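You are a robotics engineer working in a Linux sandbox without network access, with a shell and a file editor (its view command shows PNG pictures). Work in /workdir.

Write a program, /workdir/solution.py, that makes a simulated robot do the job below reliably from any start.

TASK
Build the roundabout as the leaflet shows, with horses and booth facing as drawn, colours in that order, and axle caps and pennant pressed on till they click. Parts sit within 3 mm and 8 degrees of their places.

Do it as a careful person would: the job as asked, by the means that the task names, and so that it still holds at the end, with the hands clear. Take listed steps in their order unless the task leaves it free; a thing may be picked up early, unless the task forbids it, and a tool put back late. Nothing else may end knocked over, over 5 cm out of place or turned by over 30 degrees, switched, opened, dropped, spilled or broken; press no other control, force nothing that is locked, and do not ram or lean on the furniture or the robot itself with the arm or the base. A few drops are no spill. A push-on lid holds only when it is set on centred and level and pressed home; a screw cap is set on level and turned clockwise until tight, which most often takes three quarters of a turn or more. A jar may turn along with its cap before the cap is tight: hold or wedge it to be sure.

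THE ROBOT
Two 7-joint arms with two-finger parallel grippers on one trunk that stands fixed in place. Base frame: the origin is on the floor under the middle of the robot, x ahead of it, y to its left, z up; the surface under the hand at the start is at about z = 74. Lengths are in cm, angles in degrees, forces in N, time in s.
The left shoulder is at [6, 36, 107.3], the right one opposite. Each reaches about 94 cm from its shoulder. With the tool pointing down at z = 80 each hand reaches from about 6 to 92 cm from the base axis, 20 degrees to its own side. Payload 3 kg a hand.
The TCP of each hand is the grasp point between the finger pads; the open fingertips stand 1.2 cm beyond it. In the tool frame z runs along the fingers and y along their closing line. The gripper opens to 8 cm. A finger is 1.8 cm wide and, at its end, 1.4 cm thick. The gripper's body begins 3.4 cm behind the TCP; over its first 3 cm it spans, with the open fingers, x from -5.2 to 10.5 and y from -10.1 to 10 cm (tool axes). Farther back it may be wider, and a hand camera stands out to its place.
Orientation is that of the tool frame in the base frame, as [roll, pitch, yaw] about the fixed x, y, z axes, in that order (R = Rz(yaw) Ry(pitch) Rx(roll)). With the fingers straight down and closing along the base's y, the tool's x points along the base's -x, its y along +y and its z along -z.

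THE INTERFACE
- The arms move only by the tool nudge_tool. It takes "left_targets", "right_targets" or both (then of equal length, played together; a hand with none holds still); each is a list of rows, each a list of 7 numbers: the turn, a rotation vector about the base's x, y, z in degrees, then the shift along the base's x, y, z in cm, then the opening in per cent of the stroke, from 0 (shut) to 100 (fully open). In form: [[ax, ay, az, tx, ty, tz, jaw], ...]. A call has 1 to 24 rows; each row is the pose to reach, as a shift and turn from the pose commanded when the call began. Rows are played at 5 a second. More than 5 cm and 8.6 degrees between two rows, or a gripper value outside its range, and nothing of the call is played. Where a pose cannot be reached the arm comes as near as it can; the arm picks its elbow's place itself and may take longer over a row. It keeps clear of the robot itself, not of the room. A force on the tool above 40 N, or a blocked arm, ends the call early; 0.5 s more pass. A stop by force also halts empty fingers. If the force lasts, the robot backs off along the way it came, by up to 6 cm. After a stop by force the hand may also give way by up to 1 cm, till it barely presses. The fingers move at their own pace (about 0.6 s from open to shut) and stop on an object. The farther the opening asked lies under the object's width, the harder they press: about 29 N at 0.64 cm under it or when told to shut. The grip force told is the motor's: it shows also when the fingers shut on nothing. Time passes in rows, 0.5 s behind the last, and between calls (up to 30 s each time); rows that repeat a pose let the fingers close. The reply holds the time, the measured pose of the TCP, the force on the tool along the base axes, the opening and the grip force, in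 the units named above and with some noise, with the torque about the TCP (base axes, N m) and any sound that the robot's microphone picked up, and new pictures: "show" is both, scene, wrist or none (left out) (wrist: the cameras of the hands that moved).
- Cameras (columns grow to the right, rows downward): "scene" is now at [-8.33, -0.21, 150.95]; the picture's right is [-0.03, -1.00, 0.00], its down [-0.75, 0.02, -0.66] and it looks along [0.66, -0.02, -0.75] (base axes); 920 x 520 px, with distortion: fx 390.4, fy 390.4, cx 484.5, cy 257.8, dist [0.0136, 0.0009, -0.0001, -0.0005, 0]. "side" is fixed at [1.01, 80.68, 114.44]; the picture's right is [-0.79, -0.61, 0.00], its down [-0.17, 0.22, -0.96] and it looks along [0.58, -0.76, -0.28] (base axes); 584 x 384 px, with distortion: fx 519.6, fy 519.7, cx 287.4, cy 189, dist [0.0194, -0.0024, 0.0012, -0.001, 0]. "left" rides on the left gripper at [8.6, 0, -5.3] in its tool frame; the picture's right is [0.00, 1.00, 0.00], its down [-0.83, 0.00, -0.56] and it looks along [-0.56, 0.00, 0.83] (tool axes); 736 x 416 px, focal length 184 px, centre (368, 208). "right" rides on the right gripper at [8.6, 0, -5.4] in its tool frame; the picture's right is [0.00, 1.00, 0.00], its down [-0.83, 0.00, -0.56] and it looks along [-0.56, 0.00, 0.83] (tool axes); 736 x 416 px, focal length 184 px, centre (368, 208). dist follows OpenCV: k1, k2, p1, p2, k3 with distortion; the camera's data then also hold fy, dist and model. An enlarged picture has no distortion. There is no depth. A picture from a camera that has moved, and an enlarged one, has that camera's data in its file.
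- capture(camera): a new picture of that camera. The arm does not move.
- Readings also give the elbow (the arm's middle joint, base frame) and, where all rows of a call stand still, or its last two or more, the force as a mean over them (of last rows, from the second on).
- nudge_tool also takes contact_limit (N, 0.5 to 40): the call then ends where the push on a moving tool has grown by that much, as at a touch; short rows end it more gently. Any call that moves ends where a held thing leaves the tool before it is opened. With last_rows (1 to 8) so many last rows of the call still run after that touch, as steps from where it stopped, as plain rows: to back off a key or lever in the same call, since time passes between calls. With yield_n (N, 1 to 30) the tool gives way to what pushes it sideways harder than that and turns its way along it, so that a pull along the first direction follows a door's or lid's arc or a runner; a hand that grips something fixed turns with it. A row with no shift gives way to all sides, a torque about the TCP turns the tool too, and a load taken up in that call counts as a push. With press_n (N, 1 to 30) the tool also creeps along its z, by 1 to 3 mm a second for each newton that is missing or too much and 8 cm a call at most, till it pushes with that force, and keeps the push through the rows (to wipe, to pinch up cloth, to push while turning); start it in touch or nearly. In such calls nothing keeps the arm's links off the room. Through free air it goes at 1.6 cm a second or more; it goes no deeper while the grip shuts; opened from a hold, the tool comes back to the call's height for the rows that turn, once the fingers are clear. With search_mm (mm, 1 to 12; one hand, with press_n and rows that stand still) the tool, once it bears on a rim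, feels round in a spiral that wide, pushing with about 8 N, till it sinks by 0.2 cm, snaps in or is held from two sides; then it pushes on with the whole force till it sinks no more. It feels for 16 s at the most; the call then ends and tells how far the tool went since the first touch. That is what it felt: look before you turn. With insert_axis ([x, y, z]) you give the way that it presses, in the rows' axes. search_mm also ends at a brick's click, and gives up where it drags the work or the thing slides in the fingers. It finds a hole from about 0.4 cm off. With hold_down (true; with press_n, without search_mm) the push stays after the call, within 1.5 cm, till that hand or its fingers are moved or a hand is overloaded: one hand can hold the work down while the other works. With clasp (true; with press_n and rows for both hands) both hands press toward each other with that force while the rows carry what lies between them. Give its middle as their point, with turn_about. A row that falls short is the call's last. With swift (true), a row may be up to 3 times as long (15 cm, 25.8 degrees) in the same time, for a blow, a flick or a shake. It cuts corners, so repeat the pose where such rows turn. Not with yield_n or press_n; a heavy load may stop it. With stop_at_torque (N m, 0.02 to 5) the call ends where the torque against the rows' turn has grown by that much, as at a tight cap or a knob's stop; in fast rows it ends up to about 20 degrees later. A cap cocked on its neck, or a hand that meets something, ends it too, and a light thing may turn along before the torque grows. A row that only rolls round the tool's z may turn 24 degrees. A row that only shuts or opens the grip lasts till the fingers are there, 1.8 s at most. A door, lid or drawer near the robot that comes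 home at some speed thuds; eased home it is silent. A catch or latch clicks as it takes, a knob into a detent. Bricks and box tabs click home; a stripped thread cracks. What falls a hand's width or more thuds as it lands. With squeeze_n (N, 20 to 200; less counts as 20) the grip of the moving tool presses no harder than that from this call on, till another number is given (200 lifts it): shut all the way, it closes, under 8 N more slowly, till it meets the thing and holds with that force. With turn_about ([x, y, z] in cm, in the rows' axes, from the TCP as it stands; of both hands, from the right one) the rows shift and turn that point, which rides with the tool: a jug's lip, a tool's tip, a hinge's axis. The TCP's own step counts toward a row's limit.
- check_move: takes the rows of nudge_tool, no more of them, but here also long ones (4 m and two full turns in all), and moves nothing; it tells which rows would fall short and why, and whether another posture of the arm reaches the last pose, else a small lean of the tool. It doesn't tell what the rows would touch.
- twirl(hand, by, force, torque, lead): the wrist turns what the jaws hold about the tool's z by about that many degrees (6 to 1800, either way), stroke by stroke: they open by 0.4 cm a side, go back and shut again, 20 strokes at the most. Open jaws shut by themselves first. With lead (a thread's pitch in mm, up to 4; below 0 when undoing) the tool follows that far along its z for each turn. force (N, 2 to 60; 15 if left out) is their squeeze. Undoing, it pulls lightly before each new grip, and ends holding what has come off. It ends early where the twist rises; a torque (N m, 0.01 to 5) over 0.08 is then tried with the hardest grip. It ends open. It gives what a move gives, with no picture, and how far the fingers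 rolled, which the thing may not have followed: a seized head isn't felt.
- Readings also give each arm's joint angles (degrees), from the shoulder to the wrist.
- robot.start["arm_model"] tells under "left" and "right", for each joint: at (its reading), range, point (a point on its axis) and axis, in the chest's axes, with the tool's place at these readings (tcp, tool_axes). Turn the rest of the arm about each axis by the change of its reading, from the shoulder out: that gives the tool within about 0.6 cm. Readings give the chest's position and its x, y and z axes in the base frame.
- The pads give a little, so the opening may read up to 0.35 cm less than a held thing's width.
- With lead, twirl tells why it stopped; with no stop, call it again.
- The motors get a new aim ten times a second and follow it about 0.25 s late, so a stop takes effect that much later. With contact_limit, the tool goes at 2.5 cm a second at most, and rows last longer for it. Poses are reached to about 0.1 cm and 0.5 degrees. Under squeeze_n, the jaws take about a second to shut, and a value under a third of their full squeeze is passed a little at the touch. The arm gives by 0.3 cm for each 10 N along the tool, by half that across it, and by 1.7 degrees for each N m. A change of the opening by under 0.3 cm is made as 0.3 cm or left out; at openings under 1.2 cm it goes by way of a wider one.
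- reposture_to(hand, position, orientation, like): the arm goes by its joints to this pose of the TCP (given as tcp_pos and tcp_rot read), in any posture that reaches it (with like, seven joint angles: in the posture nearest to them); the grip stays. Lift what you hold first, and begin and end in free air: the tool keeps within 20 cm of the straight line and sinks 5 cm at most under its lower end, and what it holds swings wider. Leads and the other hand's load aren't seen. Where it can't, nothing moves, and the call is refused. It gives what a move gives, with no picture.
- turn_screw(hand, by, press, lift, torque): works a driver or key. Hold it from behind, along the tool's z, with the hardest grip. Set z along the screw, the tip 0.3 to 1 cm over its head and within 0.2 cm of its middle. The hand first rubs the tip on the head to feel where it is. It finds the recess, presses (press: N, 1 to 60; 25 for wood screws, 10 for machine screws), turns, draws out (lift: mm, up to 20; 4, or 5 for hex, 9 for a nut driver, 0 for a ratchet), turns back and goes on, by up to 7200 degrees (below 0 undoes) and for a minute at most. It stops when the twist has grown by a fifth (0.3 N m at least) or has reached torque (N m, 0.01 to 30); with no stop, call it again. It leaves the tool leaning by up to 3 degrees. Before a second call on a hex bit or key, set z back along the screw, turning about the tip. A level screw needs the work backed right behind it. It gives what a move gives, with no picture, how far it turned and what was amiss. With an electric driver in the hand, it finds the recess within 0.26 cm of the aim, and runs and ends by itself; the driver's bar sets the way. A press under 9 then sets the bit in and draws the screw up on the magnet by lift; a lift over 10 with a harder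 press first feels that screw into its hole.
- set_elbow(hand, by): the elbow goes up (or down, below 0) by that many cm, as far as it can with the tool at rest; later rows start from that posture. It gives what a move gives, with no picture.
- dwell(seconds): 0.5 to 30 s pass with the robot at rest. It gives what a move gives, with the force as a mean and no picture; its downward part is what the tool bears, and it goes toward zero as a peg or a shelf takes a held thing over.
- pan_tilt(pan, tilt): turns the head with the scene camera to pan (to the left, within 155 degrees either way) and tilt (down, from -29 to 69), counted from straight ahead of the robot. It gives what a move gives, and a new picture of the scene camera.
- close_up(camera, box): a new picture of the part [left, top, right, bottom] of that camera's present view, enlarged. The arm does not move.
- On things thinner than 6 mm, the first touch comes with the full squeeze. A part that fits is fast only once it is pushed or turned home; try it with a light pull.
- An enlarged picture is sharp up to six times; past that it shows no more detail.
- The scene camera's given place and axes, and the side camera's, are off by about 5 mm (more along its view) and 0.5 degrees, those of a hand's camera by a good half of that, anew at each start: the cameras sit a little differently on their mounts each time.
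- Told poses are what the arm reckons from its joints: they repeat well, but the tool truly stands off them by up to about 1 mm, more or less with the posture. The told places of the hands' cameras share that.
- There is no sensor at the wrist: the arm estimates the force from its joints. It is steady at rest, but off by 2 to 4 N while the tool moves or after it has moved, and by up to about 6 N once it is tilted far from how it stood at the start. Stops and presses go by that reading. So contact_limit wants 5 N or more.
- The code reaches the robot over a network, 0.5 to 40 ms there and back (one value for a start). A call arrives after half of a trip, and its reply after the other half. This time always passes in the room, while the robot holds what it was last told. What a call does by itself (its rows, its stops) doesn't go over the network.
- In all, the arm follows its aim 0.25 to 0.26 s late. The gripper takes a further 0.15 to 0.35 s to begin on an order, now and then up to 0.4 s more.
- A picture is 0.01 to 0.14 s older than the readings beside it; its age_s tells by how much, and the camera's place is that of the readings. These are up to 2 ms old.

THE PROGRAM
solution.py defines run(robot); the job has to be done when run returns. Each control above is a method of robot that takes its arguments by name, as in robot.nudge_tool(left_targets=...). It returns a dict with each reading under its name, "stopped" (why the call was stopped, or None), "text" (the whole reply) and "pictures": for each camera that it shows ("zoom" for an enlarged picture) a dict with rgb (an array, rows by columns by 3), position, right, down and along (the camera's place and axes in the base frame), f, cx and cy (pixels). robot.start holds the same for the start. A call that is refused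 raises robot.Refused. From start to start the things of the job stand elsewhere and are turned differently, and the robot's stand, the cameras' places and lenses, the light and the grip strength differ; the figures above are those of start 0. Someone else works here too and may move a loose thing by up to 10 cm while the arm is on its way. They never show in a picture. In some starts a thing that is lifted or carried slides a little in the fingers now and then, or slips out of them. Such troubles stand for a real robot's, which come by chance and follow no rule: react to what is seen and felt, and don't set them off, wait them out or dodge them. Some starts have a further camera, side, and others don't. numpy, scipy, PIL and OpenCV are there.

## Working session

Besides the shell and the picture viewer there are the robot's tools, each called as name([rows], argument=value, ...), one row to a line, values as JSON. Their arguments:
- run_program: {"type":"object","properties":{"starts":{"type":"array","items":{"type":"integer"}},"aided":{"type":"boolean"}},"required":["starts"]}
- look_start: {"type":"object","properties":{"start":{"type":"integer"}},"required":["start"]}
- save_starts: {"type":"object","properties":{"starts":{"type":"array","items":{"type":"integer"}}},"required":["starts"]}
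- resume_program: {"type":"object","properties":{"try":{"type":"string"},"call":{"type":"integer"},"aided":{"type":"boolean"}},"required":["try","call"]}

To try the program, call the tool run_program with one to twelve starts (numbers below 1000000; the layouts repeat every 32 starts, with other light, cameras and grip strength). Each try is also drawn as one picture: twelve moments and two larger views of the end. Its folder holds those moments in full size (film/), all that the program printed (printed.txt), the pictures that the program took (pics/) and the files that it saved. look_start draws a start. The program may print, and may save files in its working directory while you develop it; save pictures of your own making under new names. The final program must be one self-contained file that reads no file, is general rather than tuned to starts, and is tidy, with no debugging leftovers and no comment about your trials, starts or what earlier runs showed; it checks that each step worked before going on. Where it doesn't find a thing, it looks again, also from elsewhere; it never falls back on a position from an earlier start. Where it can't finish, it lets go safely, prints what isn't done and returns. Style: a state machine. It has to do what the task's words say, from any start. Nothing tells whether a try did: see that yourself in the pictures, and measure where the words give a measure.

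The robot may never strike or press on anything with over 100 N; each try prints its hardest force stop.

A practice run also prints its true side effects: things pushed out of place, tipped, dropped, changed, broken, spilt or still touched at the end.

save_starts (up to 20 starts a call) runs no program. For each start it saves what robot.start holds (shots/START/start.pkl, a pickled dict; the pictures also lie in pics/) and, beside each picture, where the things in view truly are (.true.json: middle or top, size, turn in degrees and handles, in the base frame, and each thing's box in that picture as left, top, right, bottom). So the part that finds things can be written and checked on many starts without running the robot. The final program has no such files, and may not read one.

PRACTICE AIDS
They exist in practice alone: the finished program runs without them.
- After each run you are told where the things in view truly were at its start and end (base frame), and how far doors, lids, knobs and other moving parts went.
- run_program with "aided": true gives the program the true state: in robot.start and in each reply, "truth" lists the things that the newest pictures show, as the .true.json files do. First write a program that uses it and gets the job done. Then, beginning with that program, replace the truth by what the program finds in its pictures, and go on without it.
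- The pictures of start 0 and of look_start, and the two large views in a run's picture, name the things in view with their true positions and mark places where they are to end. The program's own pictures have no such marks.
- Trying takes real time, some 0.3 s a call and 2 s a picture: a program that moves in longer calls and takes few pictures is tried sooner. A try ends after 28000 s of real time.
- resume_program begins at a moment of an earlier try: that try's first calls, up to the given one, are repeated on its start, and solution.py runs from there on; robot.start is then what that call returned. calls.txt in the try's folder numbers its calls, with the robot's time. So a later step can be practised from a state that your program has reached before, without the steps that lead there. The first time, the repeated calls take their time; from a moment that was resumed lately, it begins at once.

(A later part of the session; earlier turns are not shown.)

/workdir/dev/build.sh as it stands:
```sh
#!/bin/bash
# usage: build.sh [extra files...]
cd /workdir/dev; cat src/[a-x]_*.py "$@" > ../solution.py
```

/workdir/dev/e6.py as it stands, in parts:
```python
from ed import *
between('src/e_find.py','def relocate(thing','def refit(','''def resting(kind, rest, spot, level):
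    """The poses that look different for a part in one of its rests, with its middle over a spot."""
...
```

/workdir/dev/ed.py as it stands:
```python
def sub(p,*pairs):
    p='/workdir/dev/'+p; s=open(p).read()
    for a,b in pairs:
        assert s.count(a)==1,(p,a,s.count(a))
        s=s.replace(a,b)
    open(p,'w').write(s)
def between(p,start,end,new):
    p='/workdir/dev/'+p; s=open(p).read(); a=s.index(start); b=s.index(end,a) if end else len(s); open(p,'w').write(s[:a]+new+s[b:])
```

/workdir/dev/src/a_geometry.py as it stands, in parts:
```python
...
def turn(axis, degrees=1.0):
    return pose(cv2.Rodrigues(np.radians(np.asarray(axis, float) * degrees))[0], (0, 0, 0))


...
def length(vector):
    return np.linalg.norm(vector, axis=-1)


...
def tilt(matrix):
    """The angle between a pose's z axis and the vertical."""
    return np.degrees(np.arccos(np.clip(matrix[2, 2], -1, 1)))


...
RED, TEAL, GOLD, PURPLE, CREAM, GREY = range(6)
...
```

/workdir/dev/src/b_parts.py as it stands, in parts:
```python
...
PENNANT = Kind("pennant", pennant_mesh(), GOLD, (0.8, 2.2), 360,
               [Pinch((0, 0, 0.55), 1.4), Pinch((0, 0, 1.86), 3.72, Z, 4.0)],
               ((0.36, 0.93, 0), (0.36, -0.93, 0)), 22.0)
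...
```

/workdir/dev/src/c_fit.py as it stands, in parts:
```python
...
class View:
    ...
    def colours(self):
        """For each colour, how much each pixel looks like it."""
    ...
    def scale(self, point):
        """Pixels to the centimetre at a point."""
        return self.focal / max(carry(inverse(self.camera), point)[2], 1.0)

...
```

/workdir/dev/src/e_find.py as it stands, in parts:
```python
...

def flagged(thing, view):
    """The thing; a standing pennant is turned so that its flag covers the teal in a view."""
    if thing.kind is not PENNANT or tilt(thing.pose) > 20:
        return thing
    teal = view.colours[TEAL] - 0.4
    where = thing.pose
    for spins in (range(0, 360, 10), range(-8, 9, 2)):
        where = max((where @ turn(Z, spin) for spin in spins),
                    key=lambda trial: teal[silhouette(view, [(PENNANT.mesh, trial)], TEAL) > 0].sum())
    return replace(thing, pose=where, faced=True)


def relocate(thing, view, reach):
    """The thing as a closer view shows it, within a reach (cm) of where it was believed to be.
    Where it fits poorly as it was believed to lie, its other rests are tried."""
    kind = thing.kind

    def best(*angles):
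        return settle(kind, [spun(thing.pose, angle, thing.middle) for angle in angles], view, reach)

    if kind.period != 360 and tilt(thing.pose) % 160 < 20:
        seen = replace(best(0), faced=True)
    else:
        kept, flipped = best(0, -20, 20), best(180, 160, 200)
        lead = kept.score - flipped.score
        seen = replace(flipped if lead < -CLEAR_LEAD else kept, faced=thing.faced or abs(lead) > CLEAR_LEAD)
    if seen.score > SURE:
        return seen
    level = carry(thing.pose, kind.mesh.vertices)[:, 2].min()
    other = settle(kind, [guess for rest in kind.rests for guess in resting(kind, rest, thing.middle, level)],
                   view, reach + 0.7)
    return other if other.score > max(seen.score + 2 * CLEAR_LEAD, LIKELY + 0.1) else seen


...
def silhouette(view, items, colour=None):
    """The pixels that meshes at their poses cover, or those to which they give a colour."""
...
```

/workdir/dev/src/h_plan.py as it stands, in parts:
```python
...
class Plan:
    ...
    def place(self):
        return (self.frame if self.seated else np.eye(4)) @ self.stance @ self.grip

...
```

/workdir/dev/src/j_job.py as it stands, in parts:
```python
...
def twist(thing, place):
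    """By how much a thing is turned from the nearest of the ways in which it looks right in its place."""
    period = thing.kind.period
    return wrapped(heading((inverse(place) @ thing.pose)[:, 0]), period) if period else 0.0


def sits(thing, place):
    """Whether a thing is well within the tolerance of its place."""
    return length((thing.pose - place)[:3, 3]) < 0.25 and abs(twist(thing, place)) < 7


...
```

```bash
cd /workdir/dev; sed -n 290,560p src/j_job.py; cat x_dev.py; cat brief.py
```

```text
            for view in views:
                view.table_hue = arm.table_hue
            found = calibrate(views, site.base)
            if not found:
                self.park(self.arms)
                return State.SURVEY
            arm.mount = arm.mount @ nudged(np.eye(4), found[0])
            bases.append(found[1])
        site.base = on_table(np.mean(bases, axis=0))
        for arm, base in zip(self.arms, bases):
            arm.offset = shift(*(site.base - base)[:3, 3])
            arm.tool, arm.aim = arm.offset @ arm.tool, arm.offset @ arm.aim
        told = self.head.camera
        step = align([(BASE, self.head, lambda step: inverse(nudged(told, step)) @ site.base)], [0.5] * 6,
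                     (3, 2, 2), difference(told, site.base @ self.head_fix))
        self.head.camera = nudged(told, step)
        self.head_fix = inverse(told) @ self.head.camera
        self.find_parts(self.head)
        return State.REHEARSE

    def rehearse(self):
        """Finds the parts that the growing model would shut in, to move them out beforehand."""
        future = copy.copy(self.site)
        future.loose, future.fitted = list(future.loose), dict(future.fitted)
        for seat in SEATS:
            things = [thing for thing in future.loose if thing.kind is seat.kind]
            if things:
                plans = [plan for thing in things for plan in Planner(future, thing, seat).options()[:1]]
                future.loose.remove(min(plans, key=lambda plan: plan.cost).thing if plans else things[0])
                self.errands += [] if plans else things[:1]
            future.fitted[seat] = Thing(seat.kind, future.where(seat))
        return State.CHOOSE

    def choose(self):
        """Picks the next part to move and a plan for it."""
        self.errands = [thing for thing in self.errands if thing in self.site.loose]
        self.seat = next((seat for seat in SEATS if seat not in self.site.fitted), None)
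        if self.given_up or not self.seat:
            return State.RETREAT if self.given_up else State.INSPECT
        if self.exhausted("choose", 40):
            return self.give_up(f"the {self.seat.kind.name} would not go on")
        seat = None if self.errands else self.seat
        things = self.errands[:1] or [thing for thing in self.site.loose if thing.kind is seat.kind]
        if not things:
            return State.SEARCH
        if self.adopt([plan for thing in things for plan in Planner(self.site, thing, seat).options()]):
            return State.APPROACH
        blockers = [] if self.exhausted("clear the way", 5) else self.blockers(things[0], seat)
        if blockers or self.errands:
            self.errands = blockers + self.errands if blockers else self.errands[1:]
        elif self.barred:
            self.barred = []
        elif self.exhausted("second look", 3):
            return self.give_up(f"no hand can take the {self.seat.kind.name}")
        else:
            arm = self.visit(things[0].middle, np.array([0, 120, 240]) + 40 * self.tries["second look", seat])
            if not arm or not self.sight(arm, things[0]):
                return State.SEARCH
        return State.CHOOSE

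    def search(self):
        """Looks for the missing parts: with the head, and in between with a hand from close by,
        where a part was last seen and round the model."""
        if self.exhausted("search", 18):
            return self.give_up(f"the {self.seat.kind.name} is nowhere to be seen")
        count = self.tries["search", self.seat]
        if count % 6 == 1:
            view = self.head_view()
            bare = bare_table(view)
            for thing in list(self.site.loose):
                covered = bare[silhouette(view, [thing.item]) > 0]
                if thing.kind.colour != GREY and covered.sum() > 0.6 * len(covered):
                    self.site.loose.remove(thing)
        else:
            centre = self.site.base[:3, 3] if self.last_seen is None or count % 2 else self.last_seen
            yaw = 137.5 * count
            point = np.array([*centre[:2] + polar(1.5 * count // 2, yaw + 180), TABLE_HEIGHT])
            arm = self.visit(point + (0, 0, 16), (yaw - 40, yaw, yaw + 40))
            if not arm:
                return State.SEARCH
            arm.grip(STROKE)
            view = arm.look([point], 10.0)
        self.find_parts(view)
        return State.CHOOSE

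    def approach(self):
        """Hovers over the part and measures where it lies."""
        plan = self.plan
        arm, thing = plan.arm, plan.thing
        arm.jaw = min(plan.width + 3.5, STROKE)
        if not self.travel(arm, self.hovering(arm, plan.pick, 2.0)) or not arm.reaches(plan.pick):
            self.barred.append((arm, plan.pick))
            return State.CHOOSE
        if not self.sight(arm, thing):
            return State.SEARCH
        if not thing.faced:
            thing.faced = True
            other = self.visit(thing.middle, hand_yaw(plan.pick) + np.array([-90, 90]))
            return State.CHOOSE if not other or self.sight(other, thing) else State.SEARCH
        plans = Planner(self.site, thing, plan.seat).options()
        for other in plans:
            other.cost -= 2.0 * (other.arm is arm and distance(other.pick, plan.pick) < 1.2)
        if not self.adopt(plans):
            return State.CHOOSE
        if self.plan.arm is arm and distance(self.plan.pick, plan.pick) < 1.5:
            return State.GRASP
        return State.CHOOSE if self.exhausted("approach", 10) else State.APPROACH

    def grasp(self):
        """Goes down round the part, shuts the fingers and lifts it."""
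        plan = self.plan
        arm, thing, pick = plan.arm, plan.thing, plan.pick
        above, wide = raised(pick, arm.tool[2, 3] - pick[2, 3]), span(plan.width, plan.skew) + 2 * GAP
        arm.move(above, jaw=wide, rest=4)
        arm.move(pick, stride=0.5, contact_limit=TOUCH)
        if arm.tool[2, 3] - pick[2, 3] < 0.2:
            if arm.stopped:
                arm.move(raised(arm.tool, 0.08))
            arm.grip(0)
        if arm.jaw or not -0.45 < arm.opening - plan.width < 0.25:
            arm.grip(wide)
            arm.move(above)
            self.barred += [(arm, pick)] * self.exhausted("grasp", 1)
            return State.CHOOSE
        gripped = inverse(plan.grip)
        gripped[(0, 2), 3] = (inverse(arm.tool) @ pick @ gripped)[(0, 2), 3]
        self.held, self.origin, plan.grip = thing, arm.tool, inverse(gripped)
        arm.move(above, stride=1.5)
        return State.CARRY

    def carry(self):
        """Brings the part over its place and lines it up."""
        plan = self.plan
        arm = plan.arm
        if self.exhausted("carry", 60):
            return State.RELEASE if self.given_up else self.give_up(f"the {plan.thing.kind.name} can't be put down")
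        if self.measure_grip():
            return self.replan(plan.seat)
        over = plan.over
        if distance(arm.tool, over) > 1 and not (self.travel(arm, over) and arm.reaches(plan.place)):
            self.barred.append((arm, plan.place))
            return self.replan(plan.seat)
        for _ in range(3):
            if self.measure_grip():
                return self.replan(plan.seat)
            if plan.seated and not self.measure_seat():
                return State.LOWER if self.peer_round() else State.FIND_MODEL
            over, before = plan.over, arm.tool
            arm.move(over, rest=2)
            if distance(before, over) < 0.15:
                break
        return State.LOWER

    def find_model(self):
        """The model is not where it was: finds it again with the head."""
        if self.exhausted("find model", 3):
            return self.give_up("the model is not in sight")
        base, score = find_base(self.head_view().behind(self.site.assembly()[1:]))
        if score > 0.4:
            self.site.move_base(on_table(base))
        return self.replan(self.plan.seat)

    def miss(self):
        """The part did not go on its pin: it is lined up anew, or set down to be taken afresh."""
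        self.tries["thread", self.plan.seat] += 1
        return State.CARRY if self.tries["thread", self.plan.seat] % len(DITHER) else self.replan(None)

    def lower(self):
        """Lowers the part until it is in its place or meets something."""
        plan = self.plan
        arm, seat, above = plan.arm, plan.seat, plan.arm.aim
        drop = above[2, 3] - plan.place[2, 3]
        if not plan.seated:
            arm.move(raised(above, -drop), stride=0.25, contact_limit=TOUCH)
            return State.RELEASE
        attempt, unloaded = self.tries["thread", seat] % len(DITHER), arm.force[2]
        aside = turn(Z, hand_yaw(above))[:2, :2] @ DITHER[attempt]
        if aside.any():
            arm.move(shift(*aside) @ above)
        threaded, arm.clicked = shift(*aside, -min(drop - 0.05, HOVER + 0.8)) @ above, False
        arm.move(threaded, stride=0.15, contact_limit=GUIDED[attempt > 0])
        bearing = arm.tool[2, 3] - threaded[2, 3] > 0.12 and arm.force[2] > unloaded + TOUCH
        if (above[2, 3] - arm.tool[2, 3] < HOVER + 0.35 or (bearing and not seat.pressed)
                or (seat.on_two_pins and self.measure_grip())):
            arm.move(above)
            return self.miss()
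        if seat.pressed:
            return State.PRESS
        for _ in range(3):
            if arm.tool[2, 3] - plan.place[2, 3] > 0.1:
                arm.move(raised(arm.aim, plan.place[2, 3] - arm.aim[2, 3]), stride=0.45, contact_limit=TOUCH + 2)
            if arm.tool[2, 3] - (plan.frame @ plan.grip)[2, 3] < seat.fall:
                break
        return State.RELEASE

    def press(self):
        """Pushes a cap or the pennant on till it clicks."""
        arm = self.plan.arm
        for force in (16, 24, 30):
            if not arm.clicked:
                arm.move(arm.aim, rest=12, press_n=force, insert_axis=[0, 0, -1])
        if arm.clicked:
            return State.RELEASE
        arm.move(self.plan.over, stride=0.5)
        return self.miss()

    def release(self):
        """Lets go and rises."""
        plan = self.plan
        arm = plan.arm
        if arm.stopped:
            arm.move(raised(arm.tool, 0.05))
        self.held.pose = arm.tool @ inverse(plan.grip)
        self.held = None
        arm.grip(plan.width + 2 * GAP)
        arm.move(self.hovering(arm, arm.aim, 2.0), stride=1.0)
        arm.grip(min(plan.width + 3.5, STROKE))
        return State.CHECK

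    def check(self):
        """Sees where the part has come to rest."""
        plan, site = self.plan, self.site
        thing = plan.thing
        self.errands = [other for other in self.errands if other is not thing]
        if plan.seated:
            thing.pose = shift(*thing.pose[:2, 3], plan.frame[2, 3]) @ turn(Z, heading(thing.pose[:, 0]))
        elif tilt(thing.pose) < thing.kind.stands + 5:
            thing.pose = shift(*thing.pose[:2, 3], TABLE_HEIGHT) @ turn(Z, heading(thing.pose[:, 0]))
        if (self.sight(plan.arm, thing) and plan.seated and sits(thing, plan.frame)
                and (plan.arm.clicked or not plan.seat.pressed)):
            site.loose.remove(thing)
            thing.pose = site.where(plan.seat) @ turn(Z, twist(thing, plan.frame))
            site.fitted[plan.seat] = thing
            self.barred = []
        return State.CHOOSE

    def recover(self):
        """The part has left the fingers: it may have fallen into its place, else it has to be found."""
        plan, thing = self.plan, self.held
        if not thing:
            return State.CHOOSE
        print(f"The {thing.kind.name} slipped out of the fingers.")
        if distance(raised(plan.arm.tool, plan.place[2, 3] - plan.arm.tool[2, 3]), plan.place) < 0.5:
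            return State.RELEASE
        thing.pose, self.held = plan.arm.tool @ inverse(plan.grip), None
        self.forget(thing)
        return State.SEARCH

    def inspect(self):
        """Looks the finished model over."""
        return State.RETREAT

    def retreat(self):
        """Parks both hands."""
        if self.site:
            self.park(self.arms)
        return State.DONE


def run(robot):
    Job(robot).run()


# ---- development only ----
import pickle,time,traceback
np.set_printoptions(precision=2,suppress=True,linewidth=200)
_log=open('log.txt','w'); _n=[0]; _calls=[0]; _job=[None]
def LOG(*a): print(*a,file=_log,flush=True)
def _ov(view,items,name,text=''):
    im=np.clip(view.rgb.astype(np.float32)*1.3,0,255).astype(np.uint8)
    for mesh,T in items:
        for p in contour(mesh,inverse(view.camera)@T,view,5).pixels:
            x,y=int(round(p[0])),int(round(p[1])); im[y:y+1,x:x+1]=(0,255,0)
    im=np.ascontiguousarray(im[::-1,::-1]) if view.tool is not None else im
    _n[0]+=1; cv2.putText(im,f'{_n[0]} {name} {text}',(4,16),0,.55,(255,255,0),2)
    cv2.imwrite(f'v{_n[0]:03d}_{name}.jpg',im[...,::-1],[1,90]); return _n[0]
def _keep(view,name,**k):
    names={id(v):n for n,v in globals().items() if isinstance(v,Mesh)}; names.update({id(v.mesh):n for n,v in globals().items() if isinstance(v,Kind)})
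    pickle.dump(dict(rgb=view.rgb,f=view.focal,cx=view.centre[0]+.5,cy=view.centre[1]+.5,camera=view.camera,tool=view.tool,hue=view.table_hue,screens=[(names[id(m)],view.camera@w) for m,w in view.screens],**k),open(name+'.pkl','wb'))
def _wrapfit(name):
    f=globals()[name]
    def g(thing,view,*a,**k):
        r=f(thing,view,*a,**k); n=_ov(view,[r.item],name,f'{thing.kind.name} {r.score:.2f}'); _keep(view,f'k{n:03d}',kind=thing.kind.name,guess=thing.pose,found=r.pose)
        LOG(f'   #{n} {name} {thing.kind.name} {r.score:.2f} moved',difference(thing.pose,r.pose),'at',r.pose[:3,3],f'yaw {heading(r.pose[:,0]):.1f} tilt {tilt(r.pose):.1f}','' if r.faced or name=='refit' else 'UNFACED'); return r
    globals()[name]=g
for _f in('relocate','refit'): _wrapfit(_f)
_detect=detect
def detect(view,wanted,known):
    r=_detect(view,wanted,known); n=_ov(view,[t.item for t in r],'detect'); _keep(view.behind(known),f'k{n:03d}',wanted=[k.name for k in wanted])
    LOG(f'   #{n} detect {len(r)}/{len(wanted)}',[(t.kind.name,round(float(t.score),2),t.middle[:2].round(1).tolist(),round(tilt(t.pose))) for t in r if t.score<.75 or len(wanted)<9]); return r
_track=track
def track(items,screens,view,spread):
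    step,sc=_track(items,screens,view,spread); o=items[0][1]; M=nudged(o,step)@inverse(o); v=view.behind(screens+[(m,M@w) for m,w in items])
    n=_ov(v,[(m,M@w) for m,w in items],'seat'); _keep(view.behind(screens),f'k{n:03d}',guess=o,found=M@o)
    LOG(f'   #{n} seat',step,f'{sc:.2f}'); return step,sc
def _wrapstate(name):
    f=getattr(Job,name)
    def g(self):
        _job[0]=self; t=time.process_time(); r=f(self); p=self.plan; x=''
        if p and name in('choose','approach') and r in(State.APPROACH,State.GRASP): x=f'{p.thing.kind.name} {p.arm.side} {"seat" if p.seated else "table"} c{p.cost:.1f} w{p.width}{" SKEW%d"%p.skew if p.skew else ""} pick {p.pick[:3,3]} y{wrapped(hand_yaw(p.pick)):.0f} l{lean_of(p.pick):.0f} place {p.place[:3,3]} y{wrapped(hand_yaw(p.place)):.0f} l{lean_of(p.place):.0f}'
        if name in('carry','release','check') and r in(State.LOWER,State.CHECK,State.CHOOSE): return r
        if p and name in('grasp','lower','press'): x=f'open {p.arm.opening} F {p.arm.force} off {difference(p.place,p.arm.tool)[:3] if name!="grasp" else ""}'
        if name=='calibrate': x=[(a.mount[:3,3],a.offset[:3,3]) for a in self.arms]
        if name=='rehearse': x=[t.kind.name for t in self.errands]
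        LOG(f'[{_calls[0]}] {name}->{r.name}',x,f'({time.process_time()-t:.1f}s)'); return r
    setattr(Job,name,g)
for _s in State:
    if _s is not State.DONE: _wrapstate(_s.name.lower())
NAMES={'idler gear':IDLER,'red crank wheel':CRANK,'roundabout deck':DECK,'purple striped drum':PURPLE_DRUM,'red striped drum':RED_DRUM,'striped canopy':CANOPY,'thrust collar':COLLAR,'large gear':GEAR,'pay booth':BOOTH,'red horse':RED_HORSE,'teal horse':TEAL_HORSE,'yellow horse':YELLOW_HORSE,'axle cap':CAP}
class _Spy:
    def __init__(s,r): s.r=r; s.start=r.start; s.Refused=r.Refused; s.keys=set(r.start); s.wall=99; s.said=set()
    def __getattr__(s,n):
        def f(**k):
            _calls[0]+=1
            try: r=getattr(s.r,n)(**k)
            except s.Refused as e: LOG(f'   call {_calls[0]} {n} REFUSED',e,k.get('hand'),np.round(k.get('position',0))); raise
            if n=='check_move' and 'every row' not in r['text']: LOG('   check:',r['text'][:150])
            if n!='check_move':
                new={a:b for a,b in r.items() if a not in s.keys and a not in('pictures','truth','text','stopped') and not any(w in a for w in('joints allow','mean force','stopped in'))}
                if r['stopped'] or new and n in('nudge_tool','reposture_to'): LOG(f'   call {_calls[0]}:',(r['stopped'] or '')[:70],new,[(r[a+'_tcp_pos'],r[a+'_force']) for a in('left','right') if a+'_targets' in k])
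            j=_job[0]
            if j and j.site and 'right_elbow' in r:
                w=MAP_CORNER[1]+CELL*np.argmax(j.site.clutter[400]<200); s.wall=min(s.wall,r['right_elbow'][1]-w)
            if 'truth' in r and j and j.site:
                for t in r['truth']:
                    c=np.array(t['centre']); k=NAMES.get(t['name'])
                    if k and j.site.loose and not any(o.kind is k and length((o.middle-c)[:2])<1.0 or (j.held is o and o.kind is k) for o in [*j.site.loose,*j.site.fitted.values()]) and (t['name'],*c.round()) not in s.said:
                        s.said.add((t['name'],*c.round())); LOG(f'   TRUTH call {_calls[0]}: {t["name"]} at',c,'unknown')
            return r
        return f
def run(robot):
    spy=_Spy(robot)
    try: Job(spy).run()
    except Exception: LOG(traceback.format_exc()); raise
    finally: LOG('elbow-wall',spy.wall,'cpu',time.process_time())
import sys,glob,re
# prints only the unusual lines of run logs
for pat in sys.argv[1:]:
  for run in sorted(glob.glob(f'/workdir/runs/{pat}')):
    print('==',run[14:]); last=''; part=''; n=0
    for l in open(run+'/log.txt'):
        l=l.rstrip(); show=True
        m=re.match(r'\s+#\d+ (relocate|refit) (.*?) ([\d.]+) moved \[(.*?)\]',l)
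        if m:
            v=[abs(float(x)) for x in m[4].split()]
            show=float(m[3])<.62 or max(v[:3])>(.35 if m[1]=='relocate' else .2) or max(v[3:])>(8 if m[1]=='relocate' else 3.5)
            l=re.sub(r'\s+',' ',l)
        elif re.match(r'\s+#\d+ seat',l):
            v=[abs(float(x)) for x in l[l.index('[')+1:l.index(']')].split()]; show=max(v[:3])>.15 or v[5]>1.5 or float(l.split()[-1])<.6
        elif re.match(r'\[\d+\] (survey->CAL|calibrate->REH|rehearse->CHOOSE \[\]|approach->GRASP|grasp->CARRY|lower->RELEASE|lower->PRESS|press->|retreat|inspect->RET|search->CHOOSE)',l): show=False
        elif 'choose->APPROACH' in l:
            part=l; show=' table ' in l
        elif "{'heard': 'snap'}" in l: n+=1; show=False
        elif re.match(r'\s+#1 detect 18/18 \[\]',l): show=False
        if show:
            if part and part!=l: print(re.sub(r'\s+',' ',part)[:150].replace('choose->APPROACH','>>'))
            part=''
            print('  '+re.sub(r'\s+',' ',l.replace('the force on the tool changed by as much','force').replace('stopped in row','stop'))[:int(230)])
    print('  snaps',n)
```

```bash
cd /workdir/dev; cat t45.py; cat > e1.py <<'E'
from ed import *
sub('src/e_find.py',('''    teal = view.colours[TEAL] - 0.4
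    where = thing.pose
''','''    where = thing.pose
    pole = np.maximum(*(silhouette(view, [(PENNANT.mesh, where @ turn(Z, spin))], GOLD) for spin in (0, 180)))
    teal = (view.colours[TEAL] - 0.4) * (1 - pole)
'''))
sub('src/j_job.py',('''def sits(thing, place):
    """Whether a thing is well within the tolerance of its place."""
    return length((thing.pose - place)[:3, 3]) < 0.25 and abs(twist(thing, place)) < 7
''','''def sits(thing, seat, place):
    """Whether a thing is well within the tolerance of its place. What is pressed on may face any way."""
    return length((thing.pose - place)[:3, 3]) < 0.25 and (seat.pressed or abs(twist(thing, place)) < 7)
'''),('sits(thing, plan.frame)','sits(thing, plan.seat, plan.frame)'))
E
python e1.py; python t45.py 2>&1 | tail -20; ./build.sh x_dev.py
```

```text
from env import *
import re
ims=[]
for run in sorted(glob.glob('/workdir/runs/02[24]*')):
    for l in open(run+'/log.txt'):
        m=re.match(r'\s+#(\d+) (relocate|refit) pennant',l)
        if m:
            v=loadk(run[14:],int(m[1])); t=Thing(PENNANT,v.pic['found'])
            if tilt(t.pose)<20:
                t0=time.time(); r=flagged(t,v); print(run[14:],m[1],m[2],round(heading(t.pose[:,0])),round(heading(r.pose[:,0])),end=' | ')
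                if '024_start4' in run and len(ims)<6: ims.append(overlay(v,[r.item],1,1.3,crop=240))
sheet(ims,6,'s1.png'); print(time.time()-t0)
022_start0 131 refit -30 -26 | 022_start0 132 relocate -26 -28 | 022_start0 133 relocate -37 -39 | 022_start0 134 refit -37 -37 | 022_start0 135 refit -90 -90 | 022_start0 137 refit -90 -90 | 022_start0 138 refit -90 -90 | 022_start0 140 refit -90 -90 | 022_start0 141 refit -90 -90 | 022_start0 143 refit -90 -90 | 022_start0 144 refit -90 -90 | 022_start0 146 refit -90 -90 | 022_start0 147 refit -90 -90 | 022_start0 149 refit -90 -92 | 022_start0 150 refit -90 -90 | 022_start0 152 refit -90 -90 | 022_start0 153 refit 0 0 | 022_start0 154 relocate 0 2 | 022_start0 155 relocate 0 -166 | 022_start0 156 refit 0 14 | 022_start0 157 refit -90 -76 | 022_start0 159 relocate -90 -86 | 022_start1 120 refit -179 179 | 022_start1 121 relocate 166 164 | 022_start1 122 relocate 163 163 | 022_start1 123 refit 163 177 | 022_start1 124 refit -90 -76 | 022_start1 126 relocate -89 103 | 022_start10 9 relocate -165 -165 | 022_start2 105 refit -179 179 | 022_start2 106 relocate 169 169 | 022_start2 107 relocate 167 169 | 022_start2 108 refit 167 179 | 022_start2 109 refit -91 -79 | 022_start2 111 relocate -90 102 | 024_start13 122 refit -59 -52 | 024_start13 123 relocate -75 -75 | 024_start13 124 relocate -75 103 | 024_start13 125 refit -75 107 | 024_start13 126 refit -90 -94 | 024_start13 128 relocate -90 -92 | 024_start4 107 refit -180 -174 | 024_start4 108 relocate -177 179 | 024_start4 109 relocate -158 172 | 024_start4 110 refit -158 172 | 024_start4 111 refit -89 -119 | 024_start4 113 relocate -111 -117 | 024_start4 114 relocate -110 -118 | 024_start4 115 refit -91 -119 | 024_start4 116 refit -91 -119 | 024_start4 117 refit -91 -119 | 024_start4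 119 refit -90 -118 | 024_start4 121 relocate -111 -117 | 024_start4 122 relocate -90 -116 | 024_start4 123 refit -90 -120 | 024_start4 124 refit -90 -118 | 024_start4 126 refit -90 -118 | 024_start4 128 relocate -109 -115 | 024_start4 129 relocate -89 -115 | 024_start4 130 refit -78 -118 | 024_start4 131 refit -78 -118 | 024_start4 132 refit -90 -130 | 024_start4 134 relocate -88 -126 | 024_start6 117 refit -180 -178 | 024_start6 118 relocate 176 174 | 024_start6 119 relocate 175 171 | 024_start6 120 refit 175 173 | 024_start6 121 refit -90 -92 | 024_start6 123 relocate -87 -89 | 024_start7 103 refit -29 -29 | 024_start7 104 relocate -45 -45 | 024_start7 105 relocate -48 -48 | 024_start7 106 refit -48 -22 | 024_start7 107 refit -90 -90 | 024_start7 109 relocate -92 -92 | 0.41707491874694824
```

```bash
cd /workdir/dev; cat > e1.py <<'E'
from ed import *
between('src/e_find.py','def flagged(','def relocate(','''def flagged(thing, view):
    """The thing; a standing pennant is turned so that its flag covers the teal in a view."""
    if thing.kind is not PENNANT or tilt(thing.pose) > 20:
        return thing
    pole = np.maximum(*(silhouette(view, [(PENNANT.mesh, thing.pose @ turn(Z, spin))], GOLD) for spin in (0, 180)))
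    teal = (view.colours[TEAL] - 0.4) * (1 - pole) / view.scale(thing.middle) ** 2

    def merit(spin):
        flag = silhouette(view, [(PENNANT.mesh, thing.pose @ turn(Z, spin))], TEAL)
        return teal[flag > 0].sum() - abs(spin) / 5000

    rough = max(range(-180, 180, 10), key=merit)
    return replace(thing, pose=thing.pose @ turn(Z, max(range(rough - 8, rough + 9, 2), key=merit)), faced=True)


''')
E
python e1.py; grep -n "^def relocate" src/e_find.py; python t45.py 2>&1 | tr '|' '\n' | awk '{d=$5-$4; if (d>8||d<-8) print}' | tr '\n' '|'; ./build.sh x_dev.py
```

```text
74:def relocate(thing, view, reach):
 022_start0 155 relocate 0 14 | 022_start0 156 refit 0 14 | 022_start0 157 refit -90 -76 | 022_start1 120 refit -179 179 | 022_start1 123 refit 163 175 | 022_start1 124 refit -90 -78 | 022_start2 105 refit -179 179 | 022_start2 108 refit 167 179 | 022_start2 109 refit -91 -81 | 024_start4 108 relocate -177 179 | 024_start4 109 relocate -158 172 | 024_start4 110 refit -158 172 | 024_start4 111 refit -89 -119 | 024_start4 115 refit -91 -119 | 024_start4 116 refit -91 -119 | 024_start4 117 refit -91 -119 | 024_start4 119 refit -90 -118 | 024_start4 122 relocate -90 -116 | 024_start4 123 refit -90 -120 | 024_start4 124 refit -90 -118 | 024_start4 126 refit -90 -118 | 024_start4 129 relocate -89 -115 | 024_start4 130 refit -78 -118 | 024_start4 131 refit -78 -118 | 024_start4 132 refit -90 -130 | 024_start4 134 relocate -88 -126 | 024_start7 106 refit -48 -22 |
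```

run_program(starts=[5,9,21,16,26,18], aided=true)

```text
start 5: the program ran to its end; ended at 845 s after 600 calls; force stops 0; side effects: none; picture: runs/025_start5/film.png
truly, at the start (base frame, cm): thrust collar middle [81.6, 13.6, 74.4], turned 8.0 degrees; large gear middle [54.5, 4.2, 75.2], turned -83.0 degrees; idler gear middle [48.8, 13.0, 74.5], turned 166.0 degrees; red crank wheel middle [66.8, -17.0, 75.5], turned 4.0 degrees; pay booth middle [77.4, -39.2, 76.1], turned -4.0 degrees; roundabout deck middle [66.4, 25.5, 75.0], turned 102.0 degrees; red horse middle [81.6, -14.5, 75.9], turned 128.0 degrees; teal horse middle [52.6, -23.2, 75.9], turned -107.0 degrees; yellow horse middle [68.6, -25.6, 75.9], turned -158.0 degrees; red horse middle [74.8, -22.7, 75.9], turned 43.0 degrees; teal horse middle [80.5, -2.2, 75.9], turned 5.0 degrees; yellow horse middle [56.7, -3.4, 75.9], turned -4.0 degrees; purple striped drum middle [76.2, -12.2, 75.1], turned -83.0 degrees; red striped drum middle [67.5, -34.9, 75.1], turned -15.0 degrees; striped canopy middle [93.0, -33.5, 75.3], turned -10.0 degrees; axle cap middle [72.0, -13.8, 74.5], turned 1.0 degrees
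truly, at the end (base frame, cm): thrust collar middle [69.7, 3.0, 76.4], turned -81.0 degrees; large gear middle [69.7, 3.0, 78.0], turned 30.0 degrees; idler gear middle [69.7, -2.5, 77.3], turned 90.0 degrees; red crank wheel middle [69.7, -5.6, 78.3], turned -90.0 degrees; pay booth middle [74.1, -5.3, 78.1], turned -90.0 degrees; roundabout deck middle [69.7, 3.0, 80.2], turned -91.0 degrees; red horse middle [65.1, 3.0, 81.3], turned -90.0 degrees; teal horse middle [72.0, 6.9, 81.3], turned 149.0 degrees; yellow horse middle [67.4, 7.0, 81.3], turned -149.0 degrees; red horse middle [74.3, 3.0, 81.3], turned 89.0 degrees; teal horse middle [67.4, -1.0, 81.3], turned -31.0 degrees; yellow horse middle [72.1, -1.0, 81.3], turned 29.0 degrees; purple striped drum middle [69.7, 3.0, 82.3], turned -91.0 degrees; red striped drum middle [69.7, 3.0, 84.5], turned -31.0 degrees; striped canopy middle [69.7, 3.0, 86.9], turned 90.0 degrees; axle cap middle [69.7, -5.6, 78.5], turned 16.0 degrees
The roundabout is built.

start 9: the program ran to its end; ended at 893 s after 643 calls; force stops 0; side effects: none; picture: runs/025_start9/film.png
truly, at the start (base frame, cm): thrust collar middle [76.0, -2.9, 74.4], turned 34.0 degrees; large gear middle [48.1, 29.7, 75.2], turned -71.0 degrees; idler gear middle [73.0, -30.1, 74.5], turned 16.0 degrees; red crank wheel middle [48.2, 15.2, 75.5], turned -169.0 degrees; pay booth middle [59.9, -7.5, 76.1], turned -77.0 degrees; roundabout deck middle [74.7, 28.7, 75.0], turned 92.0 degrees; red horse middle [70.0, -35.6, 75.9], turned 179.0 degrees; teal horse middle [79.9, 7.9, 75.9], turned -147.0 degrees; yellow horse middle [57.8, -22.8, 75.9], turned -61.0 degrees; red horse middle [54.0, 13.3, 75.9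], turned -123.0 degrees; teal horse middle [54.4, -9.1, 75.9], turned -165.0 degrees; yellow horse middle [67.6, -18.6, 75.9], turned -103.0 degrees; purple striped drum middle [48.6, 1.4, 75.1], turned 28.0 degrees; red striped drum middle [63.1, -16.2, 75.1], turned 146.0 degrees; striped canopy middle [91.9, -30.9, 75.3], turned -61.0 degrees; axle cap middle [66.3, -9.3, 74.5], turned -78.0 degrees
truly, at the end (base frame, cm): thrust collar middle [64.7, 8.0, 76.4], turned -41.0 degrees; large gear middle [64.7, 8.0, 78.0], turned -150.0 degrees; idler gear middle [64.7, 2.5, 77.3], turned 180.0 degrees; red crank wheel middle [64.7, -0.5, 78.3], turned -90.0 degrees; pay booth middle [69.1, -0.3, 78.1], turned -90.0 degrees; roundabout deck middle [64.7, 8.0, 80.2], turned -149.0 degrees; red horse middle [69.3, 8.1, 81.3], turned 90.0 degrees; teal horse middle [62.5, 4.0, 81.3], turned -30.0 degrees; yellow horse middle [67.1, 4.1, 81.3], turned 30.0 degrees; red horse middle [60.0, 8.0, 81.3], turned -89.0 degrees; teal horse middle [66.9, 12.1, 81.3], turned 152.0 degrees; yellow horse middle [62.3, 12.0, 81.3], turned -150.0 degrees; purple striped drum middle [64.7, 8.0, 82.3], turned 150.0 degrees; red striped drum middle [64.7, 8.0, 84.5], turned 150.0 degrees; striped canopy middle [64.7, 8.0, 86.9], turned -90.0 degrees; axle cap middle [64.7, -0.6, 78.5], turned -108.0 degrees
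The deck slipped out of the fingers.
The yellow horse slipped out of the fingers.
The roundabout is built.

start 21: the program ran to its end; ended at 836 s after 590 calls; force stops 0; side effects: none; picture: runs/025_start21/film.png
truly, at the start (base frame, cm): thrust collar middle [67.2, -13.7, 74.4], turned -84.0 degrees; large gear middle [59.6, 19.6, 75.2], turned 168.0 degrees; idler gear middle [53.9, 0.0, 74.5], turned -88.0 degrees; red crank wheel middle [65.6, -23.7, 75.5], turned 20.0 degrees; pay booth middle [61.4, -39.5, 76.1], turned 131.0 degrees; roundabout deck middle [74.3, 18.7, 75.0], turned 2.0 degrees; red horse middle [71.5, -20.2, 75.9], turned 27.0 degrees; teal horse middle [46.0, -16.7, 75.9], turned 94.0 degrees; yellow horse middle [72.3, -13.7, 75.9], turned 75.0 degrees; red horse middle [77.0, -8.8, 75.9], turned 17.0 degrees; teal horse middle [55.6, -14.1, 75.9], turned -102.0 degrees; yellow horse middle [45.3, 3.7, 75.9], turned -163.0 degrees; purple striped drum middle [47.8, -26.1, 75.1], turned 139.0 degrees; red striped drum middle [67.3, -36.6, 75.1], turned -66.0 degrees; striped canopy middle [92.0, -33.3, 75.3], turned 146.0 degrees; axle cap middle [60.8, -24.4, 74.5], turned 95.0 degrees
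truly, at the end (base frame, cm): thrust collar middle [64.7, 3.0, 76.4], turned -83.0 degrees; large gear middle [64.7, 3.0, 78.0], turned 30.0 degrees; idler gear middle [64.7, -2.4, 77.3], turned 0.0 degrees; red crank wheel middle [64.7, -5.6, 78.3], turned -90.0 degrees; pay booth middle [69.1, -5.3, 78.1], turned -90.0 degrees; roundabout deck middle [64.7, 3.1, 80.2], turned 150.0 degrees; red horse middle [69.3, 3.1, 81.3], turned 90.0 degrees; teal horse middle [67.0, 7.1, 81.3], turned 150.0 degrees; yellow horse middle [62.4, 7.0, 81.3], turned -150.0 degrees; red horse middle [60.1, 3.0, 81.3], turned -89.0 degrees; teal horse middle [62.5, -0.9, 81.3], turned -30.0 degrees; yellow horse middle [67.1, -0.9, 81.3], turned 29.0 degrees; purple striped drum middle [64.7, 3.1, 82.3], turned -90.0 degrees; red striped drum middle [64.7, 3.0, 84.5], turned 90.0 degrees; striped canopy middle [64.7, 3.1, 86.9], turned -90.0 degrees; axle cap middle [64.7, -5.6, 78.5], turned -24.0 degrees
The idler gear slipped out of the fingers.
The roundabout is built.

start 16: the program ran to its end; ended at 831 s after 579 calls; force stops 0; side effects: none; picture: runs/025_start16/film.png
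truly, at the start (base frame, cm): thrust collar middle [60.3, 26.8, 74.4], turned 39.0 degrees; large gear middle [52.8, 17.7, 75.2], turned -145.0 degrees; idler gear middle [66.5, 16.0, 74.5], turned 71.0 degrees; red crank wheel middle [51.1, 0.5, 75.5], turned 175.0 degrees; pay booth middle [82.5, -20.0, 76.1], turned 74.0 degrees; roundabout deck middle [78.0, 26.6, 75.0], turned -4.0 degrees; red horse middle [64.2, -14.9, 75.9], turned -96.0 degrees; teal horse middle [81.6, 7.9, 75.9], turned -98.0 degrees; yellow horse middle [45.9, 4.9, 75.9], turned 97.0 degrees; red horse middle [64.1, -19.9, 75.9], turned 144.0 degrees; teal horse middle [55.0, -12.8, 75.9], turned -121.0 degrees; yellow horse middle [79.2, -25.6, 75.9], turned -119.0 degrees; purple striped drum middle [83.6, 0.2, 75.1], turned -86.0 degrees; red striped drum middle [69.1, -21.9, 75.1], turned 158.0 degrees; striped canopy middle [68.8, -32.2, 75.3], turned 179.0 degrees; axle cap middle [54.6, 9.6, 74.5], turned 88.0 degrees
truly, at the end (base frame, cm): thrust collar middle [69.7, 3.0, 76.4], turned 54.0 degrees; large gear middle [69.7, 3.0, 78.0], turned 90.0 degrees; idler gear middle [69.7, -2.5, 77.3], turned 90.0 degrees; red crank wheel middle [69.7, -5.6, 78.3], turned -90.0 degrees; pay booth middle [74.1, -5.3, 78.1], turned -90.0 degrees; roundabout deck middle [69.7, 3.0, 80.2], turned -31.0 degrees; red horse middle [74.3, 3.0, 81.3], turned 89.0 degrees; teal horse middle [67.4, -1.0, 81.3], turned -31.0 degrees; yellow horse middle [72.0, -0.9, 81.3], turned 29.0 degrees; red horse middle [65.1, 3.0, 81.3], turned -90.0 degrees; teal horse middle [72.0, 7.0, 81.3], turned 150.0 degrees; yellow horse middle [67.4, 7.0, 81.3], turned -150.0 degrees; purple striped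 drum middle [69.7, 3.0, 82.3], turned -90.0 degrees; red striped drum middle [69.7, 3.0, 84.5], turned -30.0 degrees; striped canopy middle [69.7, 3.0, 86.9], turned 89.0 degrees; axle cap middle [69.7, -5.6, 78.5], turned 57.0 degrees
The roundabout is built.

start 26: the program ran to its end; ended at 541 s after 332 calls; force stops 0; side effects: none; picture: runs/025_start26/film.png
truly, at the start (base frame, cm): thrust collar middle [69.8, 20.0, 74.4], turned -2.0 degrees; large gear middle [56.7, 19.6, 75.2], turned 2.0 degrees; idler gear middle [54.5, 0.9, 74.5], turned 119.0 degrees; red crank wheel middle [79.7, -11.4, 75.5], turned 26.0 degrees; pay booth middle [60.2, -35.9, 76.1], turned 18.0 degrees; roundabout deck middle [77.7, 31.5, 75.0], turned -19.0 degrees; red horse middle [84.6, 6.7, 75.9], turned 101.0 degrees; teal horse middle [78.1, -34.6, 75.9], turned 130.0 degrees; yellow horse middle [48.3, -3.6, 75.9], turned -96.0 degrees; red horse middle [79.4, -6.6, 75.9], turned 3.0 degrees; teal horse middle [48.5, 7.2, 75.9], turned 19.0 degrees; yellow horse middle [56.7, -14.8, 75.9], turned -112.0 degrees; purple striped drum middle [55.1, -28.7, 75.1], turned 145.0 degrees; red striped drum middle [86.0, -13.8, 75.1], turned 179.0 degrees; striped canopy middle [72.6, -23.7, 75.3], turned -113.0 degrees; axle cap middle [56.8, 6.8, 74.5], turned -154.0 degrees
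truly, at the end (base frame, cm): thrust collar middle [69.7, 8.0, 76.4], turned -32.0 degrees; large gear middle [69.7, 8.0, 78.0], turned 90.0 degrees; idler gear middle [69.7, 2.5, 77.3], turned -180.0 degrees; red crank wheel middle [69.7, -0.6, 78.3], turned -90.0 degrees; pay booth middle [74.1, -0.3, 78.1], turned -90.0 degrees; roundabout deck middle [69.7, 8.0, 80.2], turned 150.0 degrees; red horse middle [84.6, 6.7, 75.9], turned 101.0 degrees; teal horse middle [78.1, -34.6, 75.9], turned 130.0 degrees; yellow horse middle [48.3, -3.6, 75.9], turned -96.0 degrees; red horse middle [74.3, 8.1, 81.3], turned 90.0 degrees; teal horse middle [48.5, 7.2, 75.9], turned 19.0 degrees; yellow horse middle [56.7, -14.8, 75.9], turned -112.0 degrees; purple striped drum middle [55.1, -28.7, 75.1], turned 145.0 degrees; red striped drum middle [86.0, -13.8, 75.1], turned 179.0 degrees; striped canopy middle [72.6, -23.7, 75.3], turned -113.0 degrees; axle cap middle [69.7, 2.5, 78.5], turned 162.0 degrees
Giving up: no hand can take the red horse
Not fitted: red horse, yellow horse, yellow horse, teal horse, teal horse, purple drum, red drum, canopy, pennant

start 18: the program ran to its end; ended at 860 s after 615 calls; force stops 0; side effects: none; picture: runs/025_start18/film.png
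truly, at the start (base frame, cm): thrust collar middle [69.8, 34.7, 74.4], turned -103.0 degrees; large gear middle [53.0, 16.0, 75.2], turned -61.0 degrees; idler gear middle [83.5, -6.2, 74.5], turned -80.0 degrees; red crank wheel middle [58.9, -8.7, 75.5], turned -94.0 degrees; pay booth middle [62.1, 16.5, 76.1], turned 10.0 degrees; roundabout deck middle [73.2, 24.4, 75.0], turned 87.0 degrees; red horse middle [53.1, -16.3, 75.9], turned -157.0 degrees; teal horse middle [57.9, -17.9, 75.9], turned -100.0 degrees; yellow horse middle [73.7, -12.2, 75.9], turned 84.0 degrees; red horse middle [83.8, 21.6, 75.9], turned -90.0 degrees; teal horse middle [64.0, 8.2, 75.9], turned 164.0 degrees; yellow horse middle [89.3, -34.1, 75.9], turned -37.0 degrees; purple striped drum middle [72.1, -23.6, 75.1], turned 18.0 degrees; red striped drum middle [82.6, -12.2, 75.1], turned 125.0 degrees; striped canopy middle [78.2, -38.0, 75.3], turned 110.0 degrees; axle cap middle [77.9, -14.8, 74.5], turned -21.0 degrees
truly, at the end (base frame, cm): thrust collar middle [74.7, 8.0, 76.4], turned 104.0 degrees; large gear middle [74.7, 8.0, 78.0], turned 30.0 degrees; idler gear middle [74.7, 2.5, 77.3], turned -90.0 degrees; red crank wheel middle [74.7, -0.6, 78.3], turned -90.0 degrees; pay booth middle [79.1, -0.3, 78.1], turned -90.0 degrees; roundabout deck middle [74.7, 8.0, 80.2], turned 31.0 degrees; red horse middle [79.3, 8.1, 81.3], turned 91.0 degrees; teal horse middle [72.5, 3.9, 81.3], turned -28.0 degrees; yellow horse middle [72.3, 11.9, 81.3], turned -149.0 degrees; red horse middle [70.1, 7.9, 81.3], turned -90.0 degrees; teal horse middle [76.9, 12.0, 81.3], turned 150.0 degrees; yellow horse middle [77.1, 4.1, 81.3], turned 31.0 degrees; purple striped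 drum middle [74.7, 8.0, 82.3], turned 30.0 degrees; red striped drum middle [74.7, 8.0, 84.5], turned 150.0 degrees; striped canopy middle [74.7, 8.0, 86.9], turned -45.0 degrees; axle cap middle [74.7, 2.5, 78.5], turned 23.0 degrees
The yellow horse slipped out of the fingers.
The roundabout is built.
```

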